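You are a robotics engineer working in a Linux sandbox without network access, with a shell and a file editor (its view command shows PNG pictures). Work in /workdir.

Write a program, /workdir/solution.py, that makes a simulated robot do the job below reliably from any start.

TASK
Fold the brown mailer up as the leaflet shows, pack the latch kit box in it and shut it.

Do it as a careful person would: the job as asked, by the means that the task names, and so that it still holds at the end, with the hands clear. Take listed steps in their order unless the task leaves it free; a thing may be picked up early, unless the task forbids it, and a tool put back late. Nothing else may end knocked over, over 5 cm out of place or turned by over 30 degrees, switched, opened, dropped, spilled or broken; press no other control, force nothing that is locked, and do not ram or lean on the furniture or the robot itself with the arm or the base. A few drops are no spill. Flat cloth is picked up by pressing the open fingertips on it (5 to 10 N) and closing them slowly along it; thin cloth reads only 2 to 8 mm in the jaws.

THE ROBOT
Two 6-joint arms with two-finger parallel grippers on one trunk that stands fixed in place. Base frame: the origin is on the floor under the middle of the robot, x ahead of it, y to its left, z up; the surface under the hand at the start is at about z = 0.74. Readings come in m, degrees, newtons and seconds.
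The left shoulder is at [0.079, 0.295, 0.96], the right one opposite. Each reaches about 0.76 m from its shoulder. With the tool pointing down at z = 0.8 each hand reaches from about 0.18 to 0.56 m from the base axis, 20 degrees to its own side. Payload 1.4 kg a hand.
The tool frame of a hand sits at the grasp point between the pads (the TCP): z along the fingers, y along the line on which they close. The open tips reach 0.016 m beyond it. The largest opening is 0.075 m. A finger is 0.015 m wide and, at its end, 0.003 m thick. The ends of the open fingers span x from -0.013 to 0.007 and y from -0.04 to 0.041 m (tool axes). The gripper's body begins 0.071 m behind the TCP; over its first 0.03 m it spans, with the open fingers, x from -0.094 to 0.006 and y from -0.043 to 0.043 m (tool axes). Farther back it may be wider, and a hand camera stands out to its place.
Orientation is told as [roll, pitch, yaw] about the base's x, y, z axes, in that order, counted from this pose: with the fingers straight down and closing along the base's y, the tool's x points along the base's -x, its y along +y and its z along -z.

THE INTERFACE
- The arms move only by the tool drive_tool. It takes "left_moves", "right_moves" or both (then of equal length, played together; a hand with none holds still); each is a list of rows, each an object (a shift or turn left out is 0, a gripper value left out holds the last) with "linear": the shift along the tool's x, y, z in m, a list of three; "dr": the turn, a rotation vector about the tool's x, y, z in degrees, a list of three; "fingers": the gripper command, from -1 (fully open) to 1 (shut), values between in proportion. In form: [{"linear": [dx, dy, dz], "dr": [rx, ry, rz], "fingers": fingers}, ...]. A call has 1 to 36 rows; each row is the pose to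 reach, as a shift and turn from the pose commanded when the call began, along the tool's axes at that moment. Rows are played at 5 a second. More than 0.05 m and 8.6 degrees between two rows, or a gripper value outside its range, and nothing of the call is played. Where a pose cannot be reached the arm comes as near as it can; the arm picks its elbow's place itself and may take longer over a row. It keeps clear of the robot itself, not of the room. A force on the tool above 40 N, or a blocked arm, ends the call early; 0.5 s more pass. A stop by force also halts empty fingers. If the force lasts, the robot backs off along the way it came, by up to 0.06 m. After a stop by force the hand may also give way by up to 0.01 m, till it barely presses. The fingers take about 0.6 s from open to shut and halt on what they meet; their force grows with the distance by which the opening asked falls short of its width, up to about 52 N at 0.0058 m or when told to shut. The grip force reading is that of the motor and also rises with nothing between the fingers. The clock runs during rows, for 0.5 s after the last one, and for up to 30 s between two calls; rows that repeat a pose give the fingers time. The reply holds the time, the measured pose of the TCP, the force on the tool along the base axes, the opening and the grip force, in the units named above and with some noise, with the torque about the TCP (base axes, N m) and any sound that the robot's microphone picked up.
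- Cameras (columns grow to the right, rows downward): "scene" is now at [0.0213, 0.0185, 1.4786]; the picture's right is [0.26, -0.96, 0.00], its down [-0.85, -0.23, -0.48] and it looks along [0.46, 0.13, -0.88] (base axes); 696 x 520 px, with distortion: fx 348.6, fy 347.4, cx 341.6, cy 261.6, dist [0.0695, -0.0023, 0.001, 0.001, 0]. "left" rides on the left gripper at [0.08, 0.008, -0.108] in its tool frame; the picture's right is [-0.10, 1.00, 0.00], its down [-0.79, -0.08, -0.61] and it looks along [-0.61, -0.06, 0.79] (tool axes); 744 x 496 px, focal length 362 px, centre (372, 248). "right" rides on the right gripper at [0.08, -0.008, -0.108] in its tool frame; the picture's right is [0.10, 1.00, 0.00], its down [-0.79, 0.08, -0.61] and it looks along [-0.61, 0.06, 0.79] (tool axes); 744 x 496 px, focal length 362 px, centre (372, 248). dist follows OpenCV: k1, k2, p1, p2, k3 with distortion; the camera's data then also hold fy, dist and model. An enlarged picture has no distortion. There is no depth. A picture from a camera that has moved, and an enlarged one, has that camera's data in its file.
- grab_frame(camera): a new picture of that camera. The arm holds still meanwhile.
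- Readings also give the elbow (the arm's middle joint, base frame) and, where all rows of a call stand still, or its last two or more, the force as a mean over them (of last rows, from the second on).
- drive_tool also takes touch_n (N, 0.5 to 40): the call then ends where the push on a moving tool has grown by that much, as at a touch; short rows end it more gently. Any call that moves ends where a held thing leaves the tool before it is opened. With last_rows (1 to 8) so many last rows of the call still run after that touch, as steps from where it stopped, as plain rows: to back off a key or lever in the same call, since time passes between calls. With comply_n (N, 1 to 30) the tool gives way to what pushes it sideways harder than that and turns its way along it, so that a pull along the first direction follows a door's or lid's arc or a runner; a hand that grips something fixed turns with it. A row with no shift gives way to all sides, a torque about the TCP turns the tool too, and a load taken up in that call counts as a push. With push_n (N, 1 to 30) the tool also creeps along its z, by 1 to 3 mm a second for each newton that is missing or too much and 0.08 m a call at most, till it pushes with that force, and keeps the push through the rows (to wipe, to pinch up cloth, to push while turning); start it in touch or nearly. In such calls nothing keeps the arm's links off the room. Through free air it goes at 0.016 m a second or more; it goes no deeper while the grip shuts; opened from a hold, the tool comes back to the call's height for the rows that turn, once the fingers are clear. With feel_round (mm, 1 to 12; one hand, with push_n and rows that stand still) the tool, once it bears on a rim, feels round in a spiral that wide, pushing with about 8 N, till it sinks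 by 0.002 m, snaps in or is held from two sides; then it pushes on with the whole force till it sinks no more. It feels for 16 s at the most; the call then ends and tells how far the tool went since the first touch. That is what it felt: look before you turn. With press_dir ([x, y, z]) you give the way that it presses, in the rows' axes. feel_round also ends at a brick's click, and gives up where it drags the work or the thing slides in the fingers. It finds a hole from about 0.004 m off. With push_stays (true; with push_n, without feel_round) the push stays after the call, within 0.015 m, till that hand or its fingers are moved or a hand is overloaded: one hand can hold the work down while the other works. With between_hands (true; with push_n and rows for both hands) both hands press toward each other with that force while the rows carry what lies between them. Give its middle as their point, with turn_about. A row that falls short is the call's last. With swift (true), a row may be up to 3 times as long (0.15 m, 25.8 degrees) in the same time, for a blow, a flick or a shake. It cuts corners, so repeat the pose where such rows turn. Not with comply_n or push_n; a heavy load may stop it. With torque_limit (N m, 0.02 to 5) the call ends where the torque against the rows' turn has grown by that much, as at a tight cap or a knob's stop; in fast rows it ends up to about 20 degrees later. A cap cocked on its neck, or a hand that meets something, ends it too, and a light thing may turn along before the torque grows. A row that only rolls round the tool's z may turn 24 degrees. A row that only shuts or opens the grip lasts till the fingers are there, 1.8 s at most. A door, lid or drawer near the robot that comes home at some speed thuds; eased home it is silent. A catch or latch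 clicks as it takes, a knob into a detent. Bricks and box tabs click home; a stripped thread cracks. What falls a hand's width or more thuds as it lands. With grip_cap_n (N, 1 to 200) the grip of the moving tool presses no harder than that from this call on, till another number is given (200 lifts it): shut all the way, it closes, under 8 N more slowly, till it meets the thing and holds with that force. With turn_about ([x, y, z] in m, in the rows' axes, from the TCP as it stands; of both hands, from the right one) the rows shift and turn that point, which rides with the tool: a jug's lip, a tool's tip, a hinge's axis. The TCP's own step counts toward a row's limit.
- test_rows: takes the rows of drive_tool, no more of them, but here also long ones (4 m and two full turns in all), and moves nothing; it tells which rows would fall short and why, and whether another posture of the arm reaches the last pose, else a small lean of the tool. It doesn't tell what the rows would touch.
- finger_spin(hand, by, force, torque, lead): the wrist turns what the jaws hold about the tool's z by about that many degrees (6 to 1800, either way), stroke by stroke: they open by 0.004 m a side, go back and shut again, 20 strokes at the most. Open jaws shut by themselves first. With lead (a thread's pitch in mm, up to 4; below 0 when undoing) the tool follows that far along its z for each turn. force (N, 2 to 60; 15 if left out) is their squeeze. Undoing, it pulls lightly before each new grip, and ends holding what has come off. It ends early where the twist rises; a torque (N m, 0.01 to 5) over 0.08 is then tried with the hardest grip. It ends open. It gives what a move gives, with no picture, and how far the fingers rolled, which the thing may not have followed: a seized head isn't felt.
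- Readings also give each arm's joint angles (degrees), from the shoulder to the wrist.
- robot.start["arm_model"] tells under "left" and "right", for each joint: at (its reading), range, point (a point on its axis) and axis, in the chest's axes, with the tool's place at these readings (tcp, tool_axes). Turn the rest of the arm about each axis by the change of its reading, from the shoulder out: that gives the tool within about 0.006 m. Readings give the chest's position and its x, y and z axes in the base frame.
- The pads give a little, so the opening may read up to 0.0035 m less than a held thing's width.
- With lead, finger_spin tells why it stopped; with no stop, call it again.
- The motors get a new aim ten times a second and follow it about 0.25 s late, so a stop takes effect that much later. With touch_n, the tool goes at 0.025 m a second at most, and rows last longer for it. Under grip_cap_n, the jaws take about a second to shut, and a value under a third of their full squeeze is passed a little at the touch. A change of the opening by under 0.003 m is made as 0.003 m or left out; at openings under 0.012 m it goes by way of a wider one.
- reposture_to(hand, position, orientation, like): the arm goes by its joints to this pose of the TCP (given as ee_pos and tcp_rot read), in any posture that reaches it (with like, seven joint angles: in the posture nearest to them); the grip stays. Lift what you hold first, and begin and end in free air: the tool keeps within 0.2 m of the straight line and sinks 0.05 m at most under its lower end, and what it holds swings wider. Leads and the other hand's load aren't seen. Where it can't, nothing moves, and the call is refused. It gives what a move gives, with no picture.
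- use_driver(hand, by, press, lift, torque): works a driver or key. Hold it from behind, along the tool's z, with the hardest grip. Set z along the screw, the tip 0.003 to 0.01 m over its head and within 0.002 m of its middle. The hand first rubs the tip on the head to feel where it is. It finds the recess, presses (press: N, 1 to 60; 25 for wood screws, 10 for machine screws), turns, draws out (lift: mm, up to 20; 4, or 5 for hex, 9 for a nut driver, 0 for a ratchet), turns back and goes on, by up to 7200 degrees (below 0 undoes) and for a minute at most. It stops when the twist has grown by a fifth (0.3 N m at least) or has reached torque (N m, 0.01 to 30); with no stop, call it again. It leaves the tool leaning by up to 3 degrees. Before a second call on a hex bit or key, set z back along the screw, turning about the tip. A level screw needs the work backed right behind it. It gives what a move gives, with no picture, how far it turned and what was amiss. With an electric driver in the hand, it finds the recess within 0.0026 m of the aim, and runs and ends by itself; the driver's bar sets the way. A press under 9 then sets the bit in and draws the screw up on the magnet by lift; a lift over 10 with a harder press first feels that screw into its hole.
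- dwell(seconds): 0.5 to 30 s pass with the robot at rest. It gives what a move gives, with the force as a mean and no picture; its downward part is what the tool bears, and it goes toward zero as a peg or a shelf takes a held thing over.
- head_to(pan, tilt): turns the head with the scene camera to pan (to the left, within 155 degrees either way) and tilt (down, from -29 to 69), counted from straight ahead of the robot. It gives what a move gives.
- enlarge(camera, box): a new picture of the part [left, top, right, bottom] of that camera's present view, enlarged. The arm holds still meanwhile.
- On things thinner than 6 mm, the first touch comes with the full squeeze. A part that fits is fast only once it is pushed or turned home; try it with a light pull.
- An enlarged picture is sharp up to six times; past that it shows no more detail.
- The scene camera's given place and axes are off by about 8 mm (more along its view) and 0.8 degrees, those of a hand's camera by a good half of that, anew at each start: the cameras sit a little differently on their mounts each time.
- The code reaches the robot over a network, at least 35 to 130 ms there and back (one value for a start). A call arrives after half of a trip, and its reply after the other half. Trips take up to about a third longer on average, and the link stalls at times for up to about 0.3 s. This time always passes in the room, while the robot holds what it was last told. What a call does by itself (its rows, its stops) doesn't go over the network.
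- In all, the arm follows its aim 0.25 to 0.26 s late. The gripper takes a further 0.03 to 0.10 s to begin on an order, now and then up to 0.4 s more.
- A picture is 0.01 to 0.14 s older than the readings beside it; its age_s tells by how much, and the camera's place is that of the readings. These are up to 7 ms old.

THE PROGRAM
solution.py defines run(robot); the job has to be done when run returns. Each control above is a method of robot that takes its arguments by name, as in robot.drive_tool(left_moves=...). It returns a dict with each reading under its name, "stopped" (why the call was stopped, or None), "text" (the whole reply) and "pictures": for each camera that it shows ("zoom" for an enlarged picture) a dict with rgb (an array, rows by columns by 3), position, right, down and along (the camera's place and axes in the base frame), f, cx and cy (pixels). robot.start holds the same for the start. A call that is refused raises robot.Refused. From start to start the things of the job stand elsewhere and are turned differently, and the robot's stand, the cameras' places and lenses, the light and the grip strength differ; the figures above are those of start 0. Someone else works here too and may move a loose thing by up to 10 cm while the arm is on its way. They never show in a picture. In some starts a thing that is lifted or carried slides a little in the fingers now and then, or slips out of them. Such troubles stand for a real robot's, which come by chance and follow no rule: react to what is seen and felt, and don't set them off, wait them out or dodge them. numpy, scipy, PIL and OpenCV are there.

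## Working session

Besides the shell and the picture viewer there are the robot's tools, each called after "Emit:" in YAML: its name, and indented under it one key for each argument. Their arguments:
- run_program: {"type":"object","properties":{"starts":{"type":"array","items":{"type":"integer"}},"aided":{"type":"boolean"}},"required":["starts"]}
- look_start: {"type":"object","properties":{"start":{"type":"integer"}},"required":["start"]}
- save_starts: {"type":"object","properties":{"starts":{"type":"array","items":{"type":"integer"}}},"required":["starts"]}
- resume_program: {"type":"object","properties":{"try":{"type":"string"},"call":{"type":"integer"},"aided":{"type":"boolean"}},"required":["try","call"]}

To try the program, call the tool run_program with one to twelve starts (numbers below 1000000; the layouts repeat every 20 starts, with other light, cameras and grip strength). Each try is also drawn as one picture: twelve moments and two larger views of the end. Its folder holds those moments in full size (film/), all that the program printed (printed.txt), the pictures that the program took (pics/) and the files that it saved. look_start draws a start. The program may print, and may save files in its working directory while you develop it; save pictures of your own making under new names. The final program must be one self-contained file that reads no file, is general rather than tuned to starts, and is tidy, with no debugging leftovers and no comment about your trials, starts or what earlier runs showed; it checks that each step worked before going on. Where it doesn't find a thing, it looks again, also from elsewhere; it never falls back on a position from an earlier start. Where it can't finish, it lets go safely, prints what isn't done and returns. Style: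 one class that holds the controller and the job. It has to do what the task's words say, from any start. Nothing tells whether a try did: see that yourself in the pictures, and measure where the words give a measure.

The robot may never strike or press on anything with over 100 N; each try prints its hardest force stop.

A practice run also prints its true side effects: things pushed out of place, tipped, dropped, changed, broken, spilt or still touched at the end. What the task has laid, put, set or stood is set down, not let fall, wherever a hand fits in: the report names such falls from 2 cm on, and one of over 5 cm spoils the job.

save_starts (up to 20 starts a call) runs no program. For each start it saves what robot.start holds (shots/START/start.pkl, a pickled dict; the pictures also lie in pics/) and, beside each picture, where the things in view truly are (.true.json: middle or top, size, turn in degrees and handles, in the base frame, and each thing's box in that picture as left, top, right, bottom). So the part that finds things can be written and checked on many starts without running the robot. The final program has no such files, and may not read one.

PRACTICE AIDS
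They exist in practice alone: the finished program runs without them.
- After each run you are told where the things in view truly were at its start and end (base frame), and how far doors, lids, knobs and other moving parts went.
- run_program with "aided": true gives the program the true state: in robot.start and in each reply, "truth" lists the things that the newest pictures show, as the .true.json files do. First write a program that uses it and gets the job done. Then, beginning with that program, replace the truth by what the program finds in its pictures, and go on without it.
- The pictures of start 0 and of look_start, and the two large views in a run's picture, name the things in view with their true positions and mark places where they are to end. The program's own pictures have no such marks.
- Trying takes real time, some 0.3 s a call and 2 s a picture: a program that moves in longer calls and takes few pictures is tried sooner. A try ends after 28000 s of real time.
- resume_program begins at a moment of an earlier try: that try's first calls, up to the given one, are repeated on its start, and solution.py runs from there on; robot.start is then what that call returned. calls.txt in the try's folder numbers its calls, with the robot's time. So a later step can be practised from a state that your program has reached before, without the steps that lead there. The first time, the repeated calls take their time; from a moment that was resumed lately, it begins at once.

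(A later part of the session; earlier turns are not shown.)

Emit:
resume_program:
  try: "063_start0"
  call: 150
  aided: true

```text
start 0: the program ran to its end; ended at 585 s after 190 calls; force stops 1, the hardest at 40 N; side effects: spares mailer lid is still touched; picture: runs/069_start0/film.png
truly, at the start (base frame, m): brown mailer middle [0.375, 0.164, 0.741], turned -127.0 degrees; latch kit box middle [0.454, -0.119, 0.754], turned -2.0 degrees; brown mailer inside top [0.379, 0.162, 0.743], turned -127.0 degrees; brown mailer front wall middle [0.303, 0.218, 0.741], turned to 0.0 degrees (shut 90.0, open 0.0); brown mailer left front ear middle [0.373, 0.311, 0.741], turned to -0.0 degrees (shut 90.0, open 0.0); brown mailer left outer wall middle [0.45, 0.264, 0.741], turned to -0.0 degrees (shut 90.0, open 0.0); brown mailer right front ear middle [0.234, 0.124, 0.741], turned to -0.0 degrees (shut 90.0, open 0.0); brown mailer right outer wall middle [0.301, 0.064, 0.741], turned to -0.0 degrees (shut 90.0, open 0.0); brown mailer back wall middle [0.448, 0.11, 0.741], turned to -0.0 degrees (shut 90.0, open 0.0); brown mailer left wall top middle [0.471, 0.292, 0.741], turned to 0.0 degrees (shut 90.0, open 0.0); brown mailer left back ear middle [0.516, 0.204, 0.741], turned to 0.0 degrees (shut 90.0, open 0.0); brown mailer right wall top middle [0.28, 0.036, 0.741], turned to 0.0 degrees (shut 90.0, open 0.0); brown mailer left inner wall middle [0.491, 0.32, 0.741], turned to 0.0 degrees (shut 90.0, open 0.0); brown mailer right back ear middle [0.378, 0.018, 0.741], turned to 0.0 degrees (shut 90.0, open 0.0); brown mailer right inner wall middle [0.259, 0.008, 0.741], turned to 0.0 degrees (shut 90.0, open 0.0); brown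 mailer lid middle [0.519, 0.057, 0.741], turned to -0.0 degrees (shut 90.0, open 0.0)
truly, at the end (base frame, m): brown mailer middle [0.395, 0.027, 0.742], turned -91.0 degrees; latch kit box middle [0.549, -0.233, 0.754], turned 61.0 degrees; brown mailer inside top [0.399, 0.027, 0.743], turned -91.0 degrees; brown mailer left lid wing middle [0.458, 0.131, 0.863], turned to -0.8 degrees (shut 90.0, open 0.0); brown mailer lid middle [0.455, 0.026, 0.863], turned to -0.2 degrees (shut 90.0, open 0.0); brown mailer right wall top middle [0.393, -0.063, 0.806], turned to 80.6 degrees (shut 90.0, open 0.0); brown mailer right front ear middle [0.36, -0.062, 0.772], turned to 89.5 degrees (shut 90.0, open 0.0); brown mailer left wall top middle [0.397, 0.118, 0.805], turned to 82.6 degrees (shut 90.0, open 0.0); brown mailer right inner wall middle [0.393, -0.059, 0.775], turned to 98.7 degrees (shut 90.0, open 0.0); brown mailer right outer wall middle [0.393, -0.066, 0.774], turned to 89.6 degrees (shut 90.0, open 0.0); brown mailer tuck flap middle [0.456, 0.026, 0.948], turned to -0.2 degrees (shut 90.0, open 0.0); brown mailer left inner wall middle [0.397, 0.114, 0.775], turned to 96.7 degrees (shut 90.0, open 0.0); brown mailer left outer wall middle [0.398, 0.121, 0.773], turned to 89.6 degrees (shut 90.0, open 0.0); brown mailer front wall middle [0.336, 0.029, 0.773], turned to 89.2 degrees (shut 90.0, open 0.0); brown mailer back wall middle [0.455, 0.026, 0.774], turned to 89.4 degrees (shut 90.0, open 0.0); brown mailer right back ear middle [0.426, -0.064, 0.773], turned to 89.5 degrees (shut 90.0, open 0.0)
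truly, parts that move: brown mailer front wall turns from 90 (shut) to 0 (open) degrees: 0 at the start, 0 to 100.2 on the way, 89.2 at the end; brown mailer left front ear turns from 90 (shut) to 0 (open) degrees: -0 at the start, -6.3 to 145.5 on the way, 89.5 at the end; brown mailer left outer wall turns from 90 (shut) to 0 (open) degrees: -0 at the start, -0.7 to 90.5 on the way, 89.6 at the end; brown mailer right front ear turns from 90 (shut) to 0 (open) degrees: -0 at the start, -8.1 to 142.9 on the way, 89.5 at the end; brown mailer right outer wall turns from 90 (shut) to 0 (open) degrees: -0 at the start, -0.1 to 90.4 on the way, 89.6 at the end; brown mailer back wall turns from 90 (shut) to 0 (open) degrees: -0 at the start, -0 to 109 on the way, 89.4 at the end; brown mailer left wall top turns from 90 (shut) to 0 (open) degrees: 0 at the start, 0 to 95.5 on the way, 82.6 at the end; brown mailer left back ear turns from 90 (shut) to 0 (open) degrees: 0 at the start, -5.4 to 137.6 on the way, 89.5 at the end
1.9]] eLB=138 lid=-0.2 wL=8.6 | 0 -0 y0.2 | l:59 27 20 F(0 -0 0) r:68 60 111 F(1 2 6)
[back_ear] B=89 F=77 eLB=138 eLF=-6.1 eRB=87 eRF=85 wL=8.6 | 0 -0 y-0.0 |
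[144 [ 1.5  0.2 -1.2]] eLB=82 eLF=144 | 1 1 y-0.3 | l:61 -39 23 F(1 1 -1)
[front_ear] B=89 F=77 eLB=82 eLF=146 eRB=87 eRF=85 wL=8.6 | 1 1 y-0.3 |
[ears] B=89 eLB=82 eLF=87 eRB=87 eRF=85 wL=8.6 | 1 1 y-0.2 | l:161 -35 51 F(0 1 -1)
CHECKPOINT ears call 267 t 479.1
  located [396.6  30.1 -91. ]
[righted] F=90 | -0 -0 y-0.1 | l:60 -62 50 F(1 -1 -0)
[under] B=77 eLB=82 eLF=87 eRB=87 eRF=85 iL=7.2 oL=14 tL=8.0 wL=8.7 | -2 -2 y-0.4 UP3 t3 | l:203 -7 39 F(2 1 -1) r:66 86 106 F(2 1 6)
[135 [-4.8 -0.7  2.3]] B=73 F=85 eLB=93 eLF=92 iL=14 lid=1.3 oL=90 tL=29 | -2 -3 y-0.3 | l:78 -2 102 F(0 -1 2)
[245 [ 3.9 -4.2  1.3]] B=85 eLB=90 eLF=90 iL=57 oL=89 tL=96 | -2 -3 y-0.7 | l:81 -1 23 F(1 -1 2) r:66 61 111 F(0 1 9)
[closed 0.0117] iL=106 oL=90 tL=69 | -2 -3 y-0.9 | l:88 -1 23 F(3 -6 12)
   call 292 heard : click, click
[slid 2] iL=98 tL=83 | -3 -6 y-0.0 | l:92 -22 1 F(-2 3 10)
[rolled] B=88 F=88 eLB=90 eLF=90 eRB=87 eRF=85 iL=97 oL=90 tL=83 wL=8.7 | -3 -5 y-0.6 UP1 t2 | l:92 -59 96 F(-1 1 -0)
CHECKPOINT left call 298 t 525.3
  located [391.2  33.7 -91.6]
[pinched] wL=-0.8 | -0 0 y-0.0 UP1 t1 | l:62 65 118 F(1 3 2)
[lid 2.1]  | 0 -0 y0.2 UP1 t2 |
  located [390.8  33.5 -91.3]
[under] B=88 eLB=90 eRB=87 eRF=85 iL=97 iR=6.8 oL=90 oR=14 tL=83 tR=7.7 | -2 2 y-0.4 UP1 t2 | l:64 67 115 F(-1 -2 2) r:203 -8 38 F(1 1 -1)
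[135 [-2.6  2.8 -1.3]] eRB=90 eRF=90 iR=14 lid=-2.1 oR=90 tR=31 | -2 2 y-0.5 | r:77 -5 98 F(2 -3 2)
[245 [ 0.9 -5.7  3. ]] iR=53 lid=0.7 tR=98 | -2 2 y-0.5 | l:64 63 115 F(1 1 7) r:78 1 21 F(-0 -2 2)
[closed 0.0107] iR=108 tR=70 | -2 2 y-0.5 | r:86 -0 22 F(1 -2 6)
[slid 0] iR=109 tR=71 | -2 2 y-0.5 | r:87 -9 15 F(-2 2 17)
   call 334 right hand out of reach, approached as far as the arm can : row 11 (row 11: the arm would meet the robot's body; short by 0.006 m and 1.0 degrees)
[slid 0] iR=108 tR=73 | -2 2 y-0.4 | r:89 -16 11 F(-2 -1 22)
   call 335 right hand out of reach, approached as far as the arm can : row 1 (row 1: the arm would meet the robot's body; short by 0.004 m and 3.0 degrees)
   STOPPED call 336 stopped in row 1 (right hand): the force on the tool passed its limit at 40 N (the reading ['stops so far: 1, the hardest at 40 N']
   call 336 heard : click, click
[stop !rolled] B=89 F=89 eLB=90 eRF=90 iL=97 iR=99 oL=90 oR=90 tL=83 tR=81 | -0 3 y-0.4 | l:61 63 118 F(-1 -0 -0) r:95 -63 91 F(0 1 -2)
```

```bash
cd /workdir; ls; wc -l src/*.py exp/*.py
```

```text
exp
geo.py
mk.sh
o.py
o2.py
old
ov.py
pics
runs
shots
show.py
solution.py
src
start0
tl.py
v
  384 src/00_base.py
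   27 src/05_kit.py
  220 src/20_control.py
   57 src/30_prepare.py
  252 src/40_fold.py
   78 src/90_dev.py
    4 exp/b1.py
   14 exp/b2.py
    7 exp/cal.py
   15 exp/d1.py
   17 exp/d2.py
   13 exp/e1.py
   19 exp/e2.py
   16 exp/e3.py
   22 exp/f1.py
   14 exp/k1.py
   35 exp/k2.py
   12 exp/p1.py
   19 exp/p2.py
   12 exp/prep.py
    6 exp/r1.py
    9 exp/r2.py
   21 exp/s1.py
   17 exp/s2.py
   14 exp/s3.py
   29 exp/s4.py
   22 exp/s5.py
   25 exp/s6.py
   15 exp/s7.py
   21 exp/t1.py
 1416 total
```

```bash
cd /workdir; cat src/00_base.py
```

```text
"""Fold a roll-end mailer, pack the latch kit box in it and shut it.

Lengths in the mailer's frame are in mm: u runs to the right along the hinge of the lid, v from
the front wall to the back wall, w up from the table. The base frame is in metres. A hand's pose
is that of the point between its fingertips.
"""
from types import SimpleNamespace

import cv2
import numpy as np
from scipy.optimize import least_squares
from scipy.spatial.transform import Rotation

HANDS = ("left", "right")
SIDE = {"left": -1, "right": 1}
TABLE = 0.74
CARD = 2.8
KIT = (104.0, 50.0, 28.0)
ROW_TIME = 0.2

# The arm: its six joints among the seven readings, the fingertips in the tool frame, and how far
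# friction keeps each joint behind its command.
JOINTS = [0, 1, 3, 4, 5, 6]
TOOL_DOWN = np.diag([-1.0, 1.0, -1.0])
TIP = np.array([0.007, 0.0, 0.014])
LAG = np.radians([0.25, 0.75, 0.65, 0.5, 0.45, 0.4])
STIFFNESS = np.array([80.0, 80.0, 80.0, 10.0, 10.0, 10.0])
# What lies between the motors and the links: give under weight (rad per N m) and play (rad).
GIVE = np.array([0.0, 0.76, 0.47, 5.3, 5.8, 0.0]) * 1e-3
PLAY_BY_MOTION = np.array([3.3, 1.1, 0.5, 0.5, 1.15, 1.1]) * 1e-3
PLAY_BY_WEIGHT = np.array([0.0, 0.0, 0.0, 2.0, 2.0, 0.0]) * 1e-3
# An arm's own errors, as mean and spread: six joint zeros, the shift and the tilt of its foot,
# the fingers' place across the tool, and the turn of the hand camera.
ERROR_MEAN = np.array([0, 5, 2.5, 0, 0, 0, 0, 0, -0.7, 0, 0, -1.1, 0, 0, 0]) * 1e-3
ERROR_SPREAD = np.array([20, 6, 7, 25, 25, 40, 15, 15, 1.5, 3, 20, 0.8, 6, 6, 6]) * 1e-3

# The right half of the flat blank's outline.
HALF_BLANK = np.array([
    (0, -110.5), (5.5, -112.2), (9.5, -116.3), (11, -121.8), (90, -121.8), (90, -120.3),
    (119, -118.3), (144, -104.5), (144, -66), (140, -62), (156.3, -60.6), (156.3, -56.5),
    (223.5, -53.5), (223.5, 53.5), (156.3, 56.5), (156.3, 60.6), (140, 62), (144, 66),
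    (144, 104.5), (119, 118.3), (90, 120.3), (82, 124), (91, 125.5), (100, 131), (109, 139),
    (118, 149), (127, 160), (135.5, 173), (135.5, 212), (82.2, 230.5), (82.2, 236.5),
    (77.3, 236.5), (77.3, 270), (75.5, 279), (70.5, 286.7), (63, 291.7), (54, 293.5), (0, 293.5)])
BLANK = np.vstack([HALF_BLANK, (HALF_BLANK * [-1, 1])[-2:0:-1]])
SLOTS = [np.array([(84.3, 18.6), (84.3, 43.2), (88.7, 43.2), (88.7, 18.6)])[::a * b] * [a, b]
         for a in (1, -1) for b in (1, -1)]

# The panels of the right half: the panel each hangs on, and its crease's place and direction.
HINGES = {
    "front": (None, (0, -59), (-1, 0)), "back": (None, (0, 59), (1, 0)),
    "lid": ("back", (0, 121.9), (1, 0)), "tuck": ("lid", (0, 236.5), (1, 0)),
    "front_ear": ("front", (90, 0), (0, -1)), "back_ear": ("back", (90, 0), (0, -1)),
    "outer": (None, (93.2, 0), (0, -1)), "top": ("outer", (156.3, 0), (0, -1)),
    "inner": ("top", (163.1, 0), (0, -1)), "wing": ("lid", (82.2, 0), (0, -1))}


class Unfinished(Exception):
    """A step of the job could not be done."""


def unit(v):
    v = np.asarray(v, float)
    return v / np.linalg.norm(v)


def cross(a, b):
    return np.stack([a[..., 1] * b[..., 2] - a[..., 2] * b[..., 1],
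                     a[..., 2] * b[..., 0] - a[..., 0] * b[..., 2],
                     a[..., 0] * b[..., 1] - a[..., 1] * b[..., 0]], -1)


def turn(vector):
    return cv2.Rodrigues(np.asarray(vector, float))[0]


def turn_vector(rotation):
    return Rotation.from_matrix(rotation).as_rotvec()


def read_pose(reply, hand):
    rotation = Rotation.from_euler("xyz", reply[hand + "_tcp_rot"], degrees=True).as_matrix()
    return np.array(reply[hand + "_ee_pos"]), rotation @ TOOL_DOWN


def read_arm(start, hand):
    model, chest = start["arm_model"][hand], np.array(start["chest position"])
    axes = np.array(model["axis"])[JOINTS]
    at = np.radians(model["at"])[JOINTS]
    return SimpleNamespace(
        at=at, limits=np.radians(model["range"])[JOINTS],
        points=np.array(model["point"])[JOINTS] + chest,
        axes=axes / np.linalg.norm(axes, axis=1)[:, None], tcp=np.array(model["tcp"]) + chest,
        tool=Rotation.from_matrix(np.array(model["tool_axes"]).T).as_matrix(),
        error=ERROR_MEAN.copy(), aim=at.copy(), way=np.zeros(6), trim=np.zeros(6),
        command=read_pose(start, hand), opening=0.075, force=np.zeros(6))


def chain(arm, q):
    """The TCP, the tool's axes, and each joint's point and axis, as the motors read them."""
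    rotation, shift = np.eye(3), np.zeros(3)
    points, axes = np.empty((6, 3)), np.empty((6, 3))
    for i in range(6):
        points[i], axes[i] = rotation @ arm.points[i] + shift, rotation @ arm.axes[i]
        rotation = rotation @ turn(arm.axes[i] * (q[i] - arm.at[i]))
        shift = points[i] - rotation @ arm.points[i]
    return rotation @ arm.tcp + shift, rotation @ arm.tool, points, axes


def error_terms(arm, q, way):
    """The fingertips' pose as read, its Jacobian, and its error: a known part, and one column
    for each of the arm's own errors."""
    tcp, tool, points, axes = chain(arm, q)
    tip = tcp + tool @ TIP
    jacobian = np.vstack([cross(axes, tip - points).T, axes.T])
    masses = np.array([0.0, 1.47, 0.98, 0.47, 0.4, 0.7])[:, None]
    centres = np.array([points[0], (points[1] + points[2]) / 2, (points[2] + points[3]) / 2,
                        (points[3] + points[5]) / 2, points[5], tcp + tool @ [-0.04, 0, -0.09]])
    levers = (np.cumsum((masses * centres)[::-1], 0)[::-1]
              - np.cumsum(masses[::-1], 0)[::-1] * points)
    weight = 9.81 * (axes[:, 1] * levers[:, 0] - axes[:, 0] * levers[:, 1])
    known = jacobian @ (GIVE * weight + PLAY_BY_WEIGHT * np.tanh(weight / 0.1)
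                        - PLAY_BY_MOTION * way)
    known[:3] += (0.0004 * tool[:, 2] - 0.0011 * np.array([axes[1, 1], -axes[1, 0], 0.0])
                  - 0.002 * (points[3] - points[1]))
    columns = np.zeros((6, 12))
    columns[:, :6] = jacobian
    columns[:3, 6:9] = np.eye(3)
    columns[:3, 9:11] = cross(np.eye(3)[:2], tip - points[0]).T
    columns[3:5, 9:11] = np.eye(2)
    columns[:3, 11] = tool[:, 0]
    return tip, tool, jacobian, known, columns


def true_pose(arm, q, way):
    tip, tool, jacobian, known, columns = error_terms(arm, q, way)
    error = known + columns @ arm.error[:12]
    return tip + error[:3], turn(error[3:]) @ tool, jacobian


def solve_joints(arm, tip, tool, q, way=0.0, as_read=False):
    """Joint readings near q for a pose, and by how much (m) they miss it. The tool's turn
    yields before its place."""
    q = q.copy()
    scale = np.array([1, 1, 1, 0.05, 0.05, 0.05])
    for _ in range(40):
        if as_read:
            at, axes, points, joint_axes = chain(arm, q)
            jacobian = np.vstack([cross(joint_axes, at - points).T, joint_axes.T])
        else:
            at, axes, jacobian = true_pose(arm, q, way)
        miss = np.r_[tip - at, turn_vector(tool @ axes.T)] * scale
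        jacobian = jacobian * scale[:, None]
        pull = jacobian.T @ miss
        margin = 0.0 if as_read else 0.03
        low, high = arm.limits[:, 0] + margin, arm.limits[:, 1] - margin
        jacobian[:, ((q <= low) & (pull < 0)) | ((q >= high) & (pull > 0))] = 0
        step = np.linalg.solve(jacobian.T @ jacobian + 1e-6 * np.eye(6), jacobian.T @ miss)
        largest = np.abs(step).max()
        q = np.clip(q + step * min(1.0, 0.4 / max(largest, 1e-9)), low, high)
        if largest < 2e-4:
            break
    return q, float(np.linalg.norm(miss))


def goal(place, axes, opening=0.0, force=(0, 0, 0), torque=(0, 0, 0)):
    """Where a hand is to be, how far open (mm), and how it is to push (N) and twist (N m) there."""
    return np.array(place, float), axes, opening, np.array([*force, *torque], float)


def tool_axes(along, camera):
    """The tool frame with its fingers pointing `along` and its camera on the side `camera`."""
    z = unit(along)
    x = unit(camera - (camera @ z) * z)
    return np.column_stack([x, cross(z, x), z])


def leaning(toward, tilt, camera):
    """The tool frame whose fingers lean by `tilt` toward one bearing, with the camera at another
    (degrees from the u axis)."""
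    toward, tilt, camera = np.radians([toward, tilt, camera])
    return (turn(tilt * np.array([np.sin(toward), -np.cos(toward), 0]))
            @ tool_axes([0, 0, -1], np.array([np.cos(camera), np.sin(camera), 0])))


def pad(place, axes, opening, force=(0, 0, 0), facing=1):
    """The goal that puts the tip of one pad at `place`: the one facing along the tool's y, or
    (facing -1) against it."""
    return goal(place + facing * axes[:, 1] * opening / 2, axes, opening, force)


def poke(place, normal, axes, force=(0, 0, 0)):
    """The goal in which the shut fingers' end, coming along `normal`, meets a face at `place`."""
    middle = place - normal * (np.abs(normal @ axes) @ [5.5, 3.0, 0.0])
    return goal(middle + axes @ [5.5, 0, -1], axes, 0, force)


def folded(panel, angles):
    """The turn and the shift that take a panel from the flat blank to where it is folded."""
    if panel is None:
        return np.eye(3), np.zeros(3)
    parent, place, direction = HINGES[panel]
    rotation, shift = folded(parent, angles)
    own = turn(np.radians(angles.get(panel, 0.0)) * np.array([*direction, 0.0]))
    pivot = np.array([*place, CARD / 2])
    return rotation @ own, shift + rotation @ (pivot - own @ pivot)


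def on_panel(panel, place, **angles):
    rotation, shift = folded(panel, angles)
    return rotation @ place + shift


def to_base(frame, points):
    """Points of a frame (x, y, yaw) on the table, given in mm, in the base frame."""
    return np.asarray(points, float) @ turn([0, 0, frame[2]]).T / 1000 + [*frame[:2], TABLE]


def to_frame(frame, points):
    return (np.asarray(points, float) - [*frame[:2], TABLE]) @ turn([0, 0, frame[2]]) * 1000


def lifted(outline, w):
    outline = np.asarray(outline, float)
    return np.concatenate([outline, np.full(outline.shape[:-1] + (1,), float(w))], -1)


def moved(picture, correction):
    """The picture with its camera shifted and turned by `correction`."""
    rotation = turn(correction[3:6])
    return {**picture, "position": picture["position"] + correction[:3],
            **{key: rotation @ picture[key] for key in ("right", "down", "along")}}


def project(picture, points):
    offset = points - picture["position"]
    depth = np.maximum(offset @ picture["along"], 1e-3)
    x, y = offset @ picture["right"] / depth, offset @ picture["down"] / depth
    if "dist" in picture:
        k1, k2, p1, p2, k3 = picture["dist"]
        r = np.minimum(x * x + y * y, 4.0)
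        gain = 1 + r * (k1 + r * (k2 + r * k3))
        x, y = (x * gain + 2 * p1 * x * y + p2 * (r + 2 * x * x),
                y * gain + p1 * (r + 2 * y * y) + 2 * p2 * x * y)
    return np.stack([picture["cx"] + picture["f"] * x,
                     picture["cy"] + picture.get("fy", picture["f"]) * y], -1)


def sample(image, pixels):
    pixels = pixels.astype(np.float32)
    return cv2.remap(image, pixels[..., 0], pixels[..., 1], cv2.INTER_LINEAR,
                     borderMode=cv2.BORDER_REPLICATE)


def warmth(rgb):
    """High on brown card, low on the bench and on the robot."""
    smooth = cv2.GaussianBlur(rgb.astype(np.float32), (0, 0), 0.7)
    return smooth[..., 0] - 0.5 * (smooth[..., 1] + smooth[..., 2])


def blank_edges():
    """Points along the blank's plain edges, with their outward normals."""
    points, normals = [], []
    for outline in [BLANK] + SLOTS:
        for a, b in zip(outline, np.roll(outline, -1, 0)):
            count = int(np.linalg.norm(b - a) / 4)
            for k in range(count if count > 1 else 0):
                u, v = a + (b - a) * (k + 0.5) / count
                at_tab = abs(u) > 222 and 17 < abs(v) < 45
                at_cut = (135 < abs(u) < 150 and 58 < abs(v) < 64
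                          or 80 < abs(u) < 100 and 118 < v < 132)
                if not (at_tab or at_cut):
                    points.append((u, v, CARD))
                    normals.append(unit([b[1] - a[1], a[0] - b[0], 0]))
    return np.array(points), np.array(normals)


def match_edges(picture, image, points, normals, reach, hidden=None):
    """Where, within `reach` pixels of each edge point, the image falls off most steeply outward.
    Gives the points that found an edge, with the edge's pixel and normal."""
    at = project(picture, points)
    along = project(picture, points + 0.001 * cross(normals, np.array([0.0, 0, 1]))) - at
    out = along[:, ::-1] * [1, -1] / np.maximum(np.linalg.norm(along, axis=1), 1e-9)[:, None]
    out *= np.sign(np.sum(out * (project(picture, points + 0.001 * normals) - at), 1))[:, None]
    seen = np.all((at > 4) & (at < np.array(image.shape[::-1]) - 5), 1)
    if hidden is not None:
        seen[seen] = ~hidden[at[seen, 1].astype(int), at[seen, 0].astype(int)]
    index = np.flatnonzero(seen)
    if len(index) < 20:
        return index[:0], at[:0], out[:0]
    at, out = at[index], out[index]
    steps = np.arange(-reach - 3, reach + 3.01, 0.5)
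    profile = sample(image, at[:, None] + out[:, None] * steps[:, None])
    fall, steps = profile[:, :-4] - profile[:, 4:], steps[2:-2]
    best = (fall * (1 - 0.4 * (steps / (reach + 3)) ** 2))[:, 1:-1].argmax(1) + 1
    before, peak, after = (fall[np.arange(len(at)), best + k] for k in (-1, 0, 1))
    fine = np.clip(0.5 * (before - after) / np.minimum(before - 2 * peak + after, -1e-6), -1, 1)
    good = peak > max(3.0, 0.3 * np.percentile(peak, 75))
    return index[good], (at + out * (steps[best] + 0.5 * fine)[:, None])[good], out[good]


def fit_blank(picture, frame, spread, reaches, hidden=None):
    """Fit the flat blank's outline to a picture by correcting the camera (6 values) and the
    blank's frame (3 values), each by about its `spread`."""
    image, x, spread = warmth(picture["rgb"]), np.zeros(9), np.array(spread)
    points, normals = blank_edges()
    for reach in reaches:
        now = frame + x[6:]
        index, pixels, out = match_edges(moved(picture, x), image, to_base(now, points),
                                         normals @ turn([0, 0, now[2]]).T, reach, hidden)
        if len(index) < 50:
            return None

        def misses(y):
            at = project(moved(picture, y * spread), to_base(frame + (y * spread)[6:], points[index]))
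            return np.r_[np.sum((at - pixels) * out, 1), 0.5 * y]

        fit = least_squares(misses, x / spread, loss="cauchy", f_scale=max(0.5, reach / 5),
                            x_scale="jac", max_nfev=15)
        x = fit.x * spread
    close = np.abs(fit.fun[:-9]) < 1.2
    slope = fit.jac[:-9, :6] / spread[:6]
    return SimpleNamespace(camera=x[:6], frame=frame + x[6:], share=close.mean(),
                           count=int(close.sum()), information=slope.T @ slope)


def search_blank(picture):
    """The frame of the flat blank anywhere on the table, roughly, and how well it matches."""
    cell, half = 0.005, 64
    x, y = np.meshgrid(np.arange(-0.2, 1.05, cell), np.arange(-0.7, 0.9, cell))
    rgb = cv2.GaussianBlur(picture["rgb"].astype(np.float32), (0, 0), 1.0)
    tint = np.clip((rgb[..., 0] - rgb[..., 2]) / (rgb.sum(2) + 60), -0.05, 0.2)
    plan = sample(tint, project(picture, np.stack([x, y, np.full_like(x, TABLE)], -1)))
    best = (-1.0, None)
    for yaw in np.radians(np.arange(-180, 180, 4)):
        shape = np.zeros((2 * half + 1, 2 * half + 1), np.uint8)
        corners = to_base((0, 0, yaw), lifted(BLANK, 0))[:, :2] / cell + half
        cv2.fillPoly(shape, [np.round(corners * 16).astype(np.int32)], 1, shift=4)
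        ring = cv2.dilate(shape, np.ones((7, 7), np.uint8)) - shape
        rim = shape - cv2.erode(shape, np.ones((7, 7), np.uint8))
        kernel = (0.5 * rim / rim.sum() + 0.5 * shape / shape.sum() - ring / ring.sum())
        score = cv2.matchTemplate(plan, kernel.astype(np.float32), cv2.TM_CCORR)
        row, column = np.unravel_index(score.argmax(), score.shape)
        if score[row, column] > best[0]:
            at = (row + half, column + half)
            best = (float(score[row, column]), np.array([x[at], y[at], yaw]))
    return best[1], best[0]


def gripper_mask(hand):
    """Where a hand's own open gripper may stand in its camera's picture."""
    outline = np.array([(270, 180), (310, 190), (310, 380), (440, 380), (440, 330), (450, 170),
                        (505, 170), (565, 260), (744, 370), (744, 496), (75, 496), (80, 385),
                        (210, 255)])
    if hand == "right":
        outline = outline * [-1, 1] + [744, 0]
    return cv2.fillPoly(np.zeros((496, 744), np.uint8), [outline.astype(np.int32)], 1) > 0


def find_fingertips(pictures, tool):
    """The middle of the open fingertips, as the first picture's camera is said to see it."""
    left, top, zoom = 200, 150, 4
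    grey = np.percentile([p["rgb"][top:top + 120, left:left + 350].mean(2) for p in pictures], 75, 0)
    grey = cv2.resize(grey.astype(np.float32), None, fx=zoom, fy=zoom, interpolation=cv2.INTER_CUBIC)
    picture, rays = pictures[0], []
    for start in (0, 175 * zoom):
        part = grey[:, start:start + 175 * zoom]
        level = (np.percentile(part[-60:], 12) + np.median(part[:100])) / 2
        labels = cv2.connectedComponents((part < level).astype(np.uint8))[1]
        if not labels[-1].any():
            return None
        rows, columns = np.nonzero(labels == np.bincount(labels[-1][labels[-1] > 0]).argmax())
        end = (rows > rows.min() + 3) & (rows <= rows.min() + 8)
        x = left + (start + columns[end].mean() + 0.5) / zoom - 0.5
        y = top + (rows.min() + 0.5) / zoom - 0.5
        rays.append(picture["along"] + (picture["right"] * (x - picture["cx"])
                                        + picture["down"] * (y - picture["cy"])) / picture["f"])
    span = np.column_stack([-rays[0], rays[1]])
    depths = np.linalg.lstsq(span, 0.078 * tool[:, 1], rcond=None)[0]
    if np.linalg.norm(span @ depths - 0.078 * tool[:, 1]) > 0.002:
        return None
    return picture["position"] + (depths[0] * rays[0] + depths[1] * rays[1]) / 2
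```

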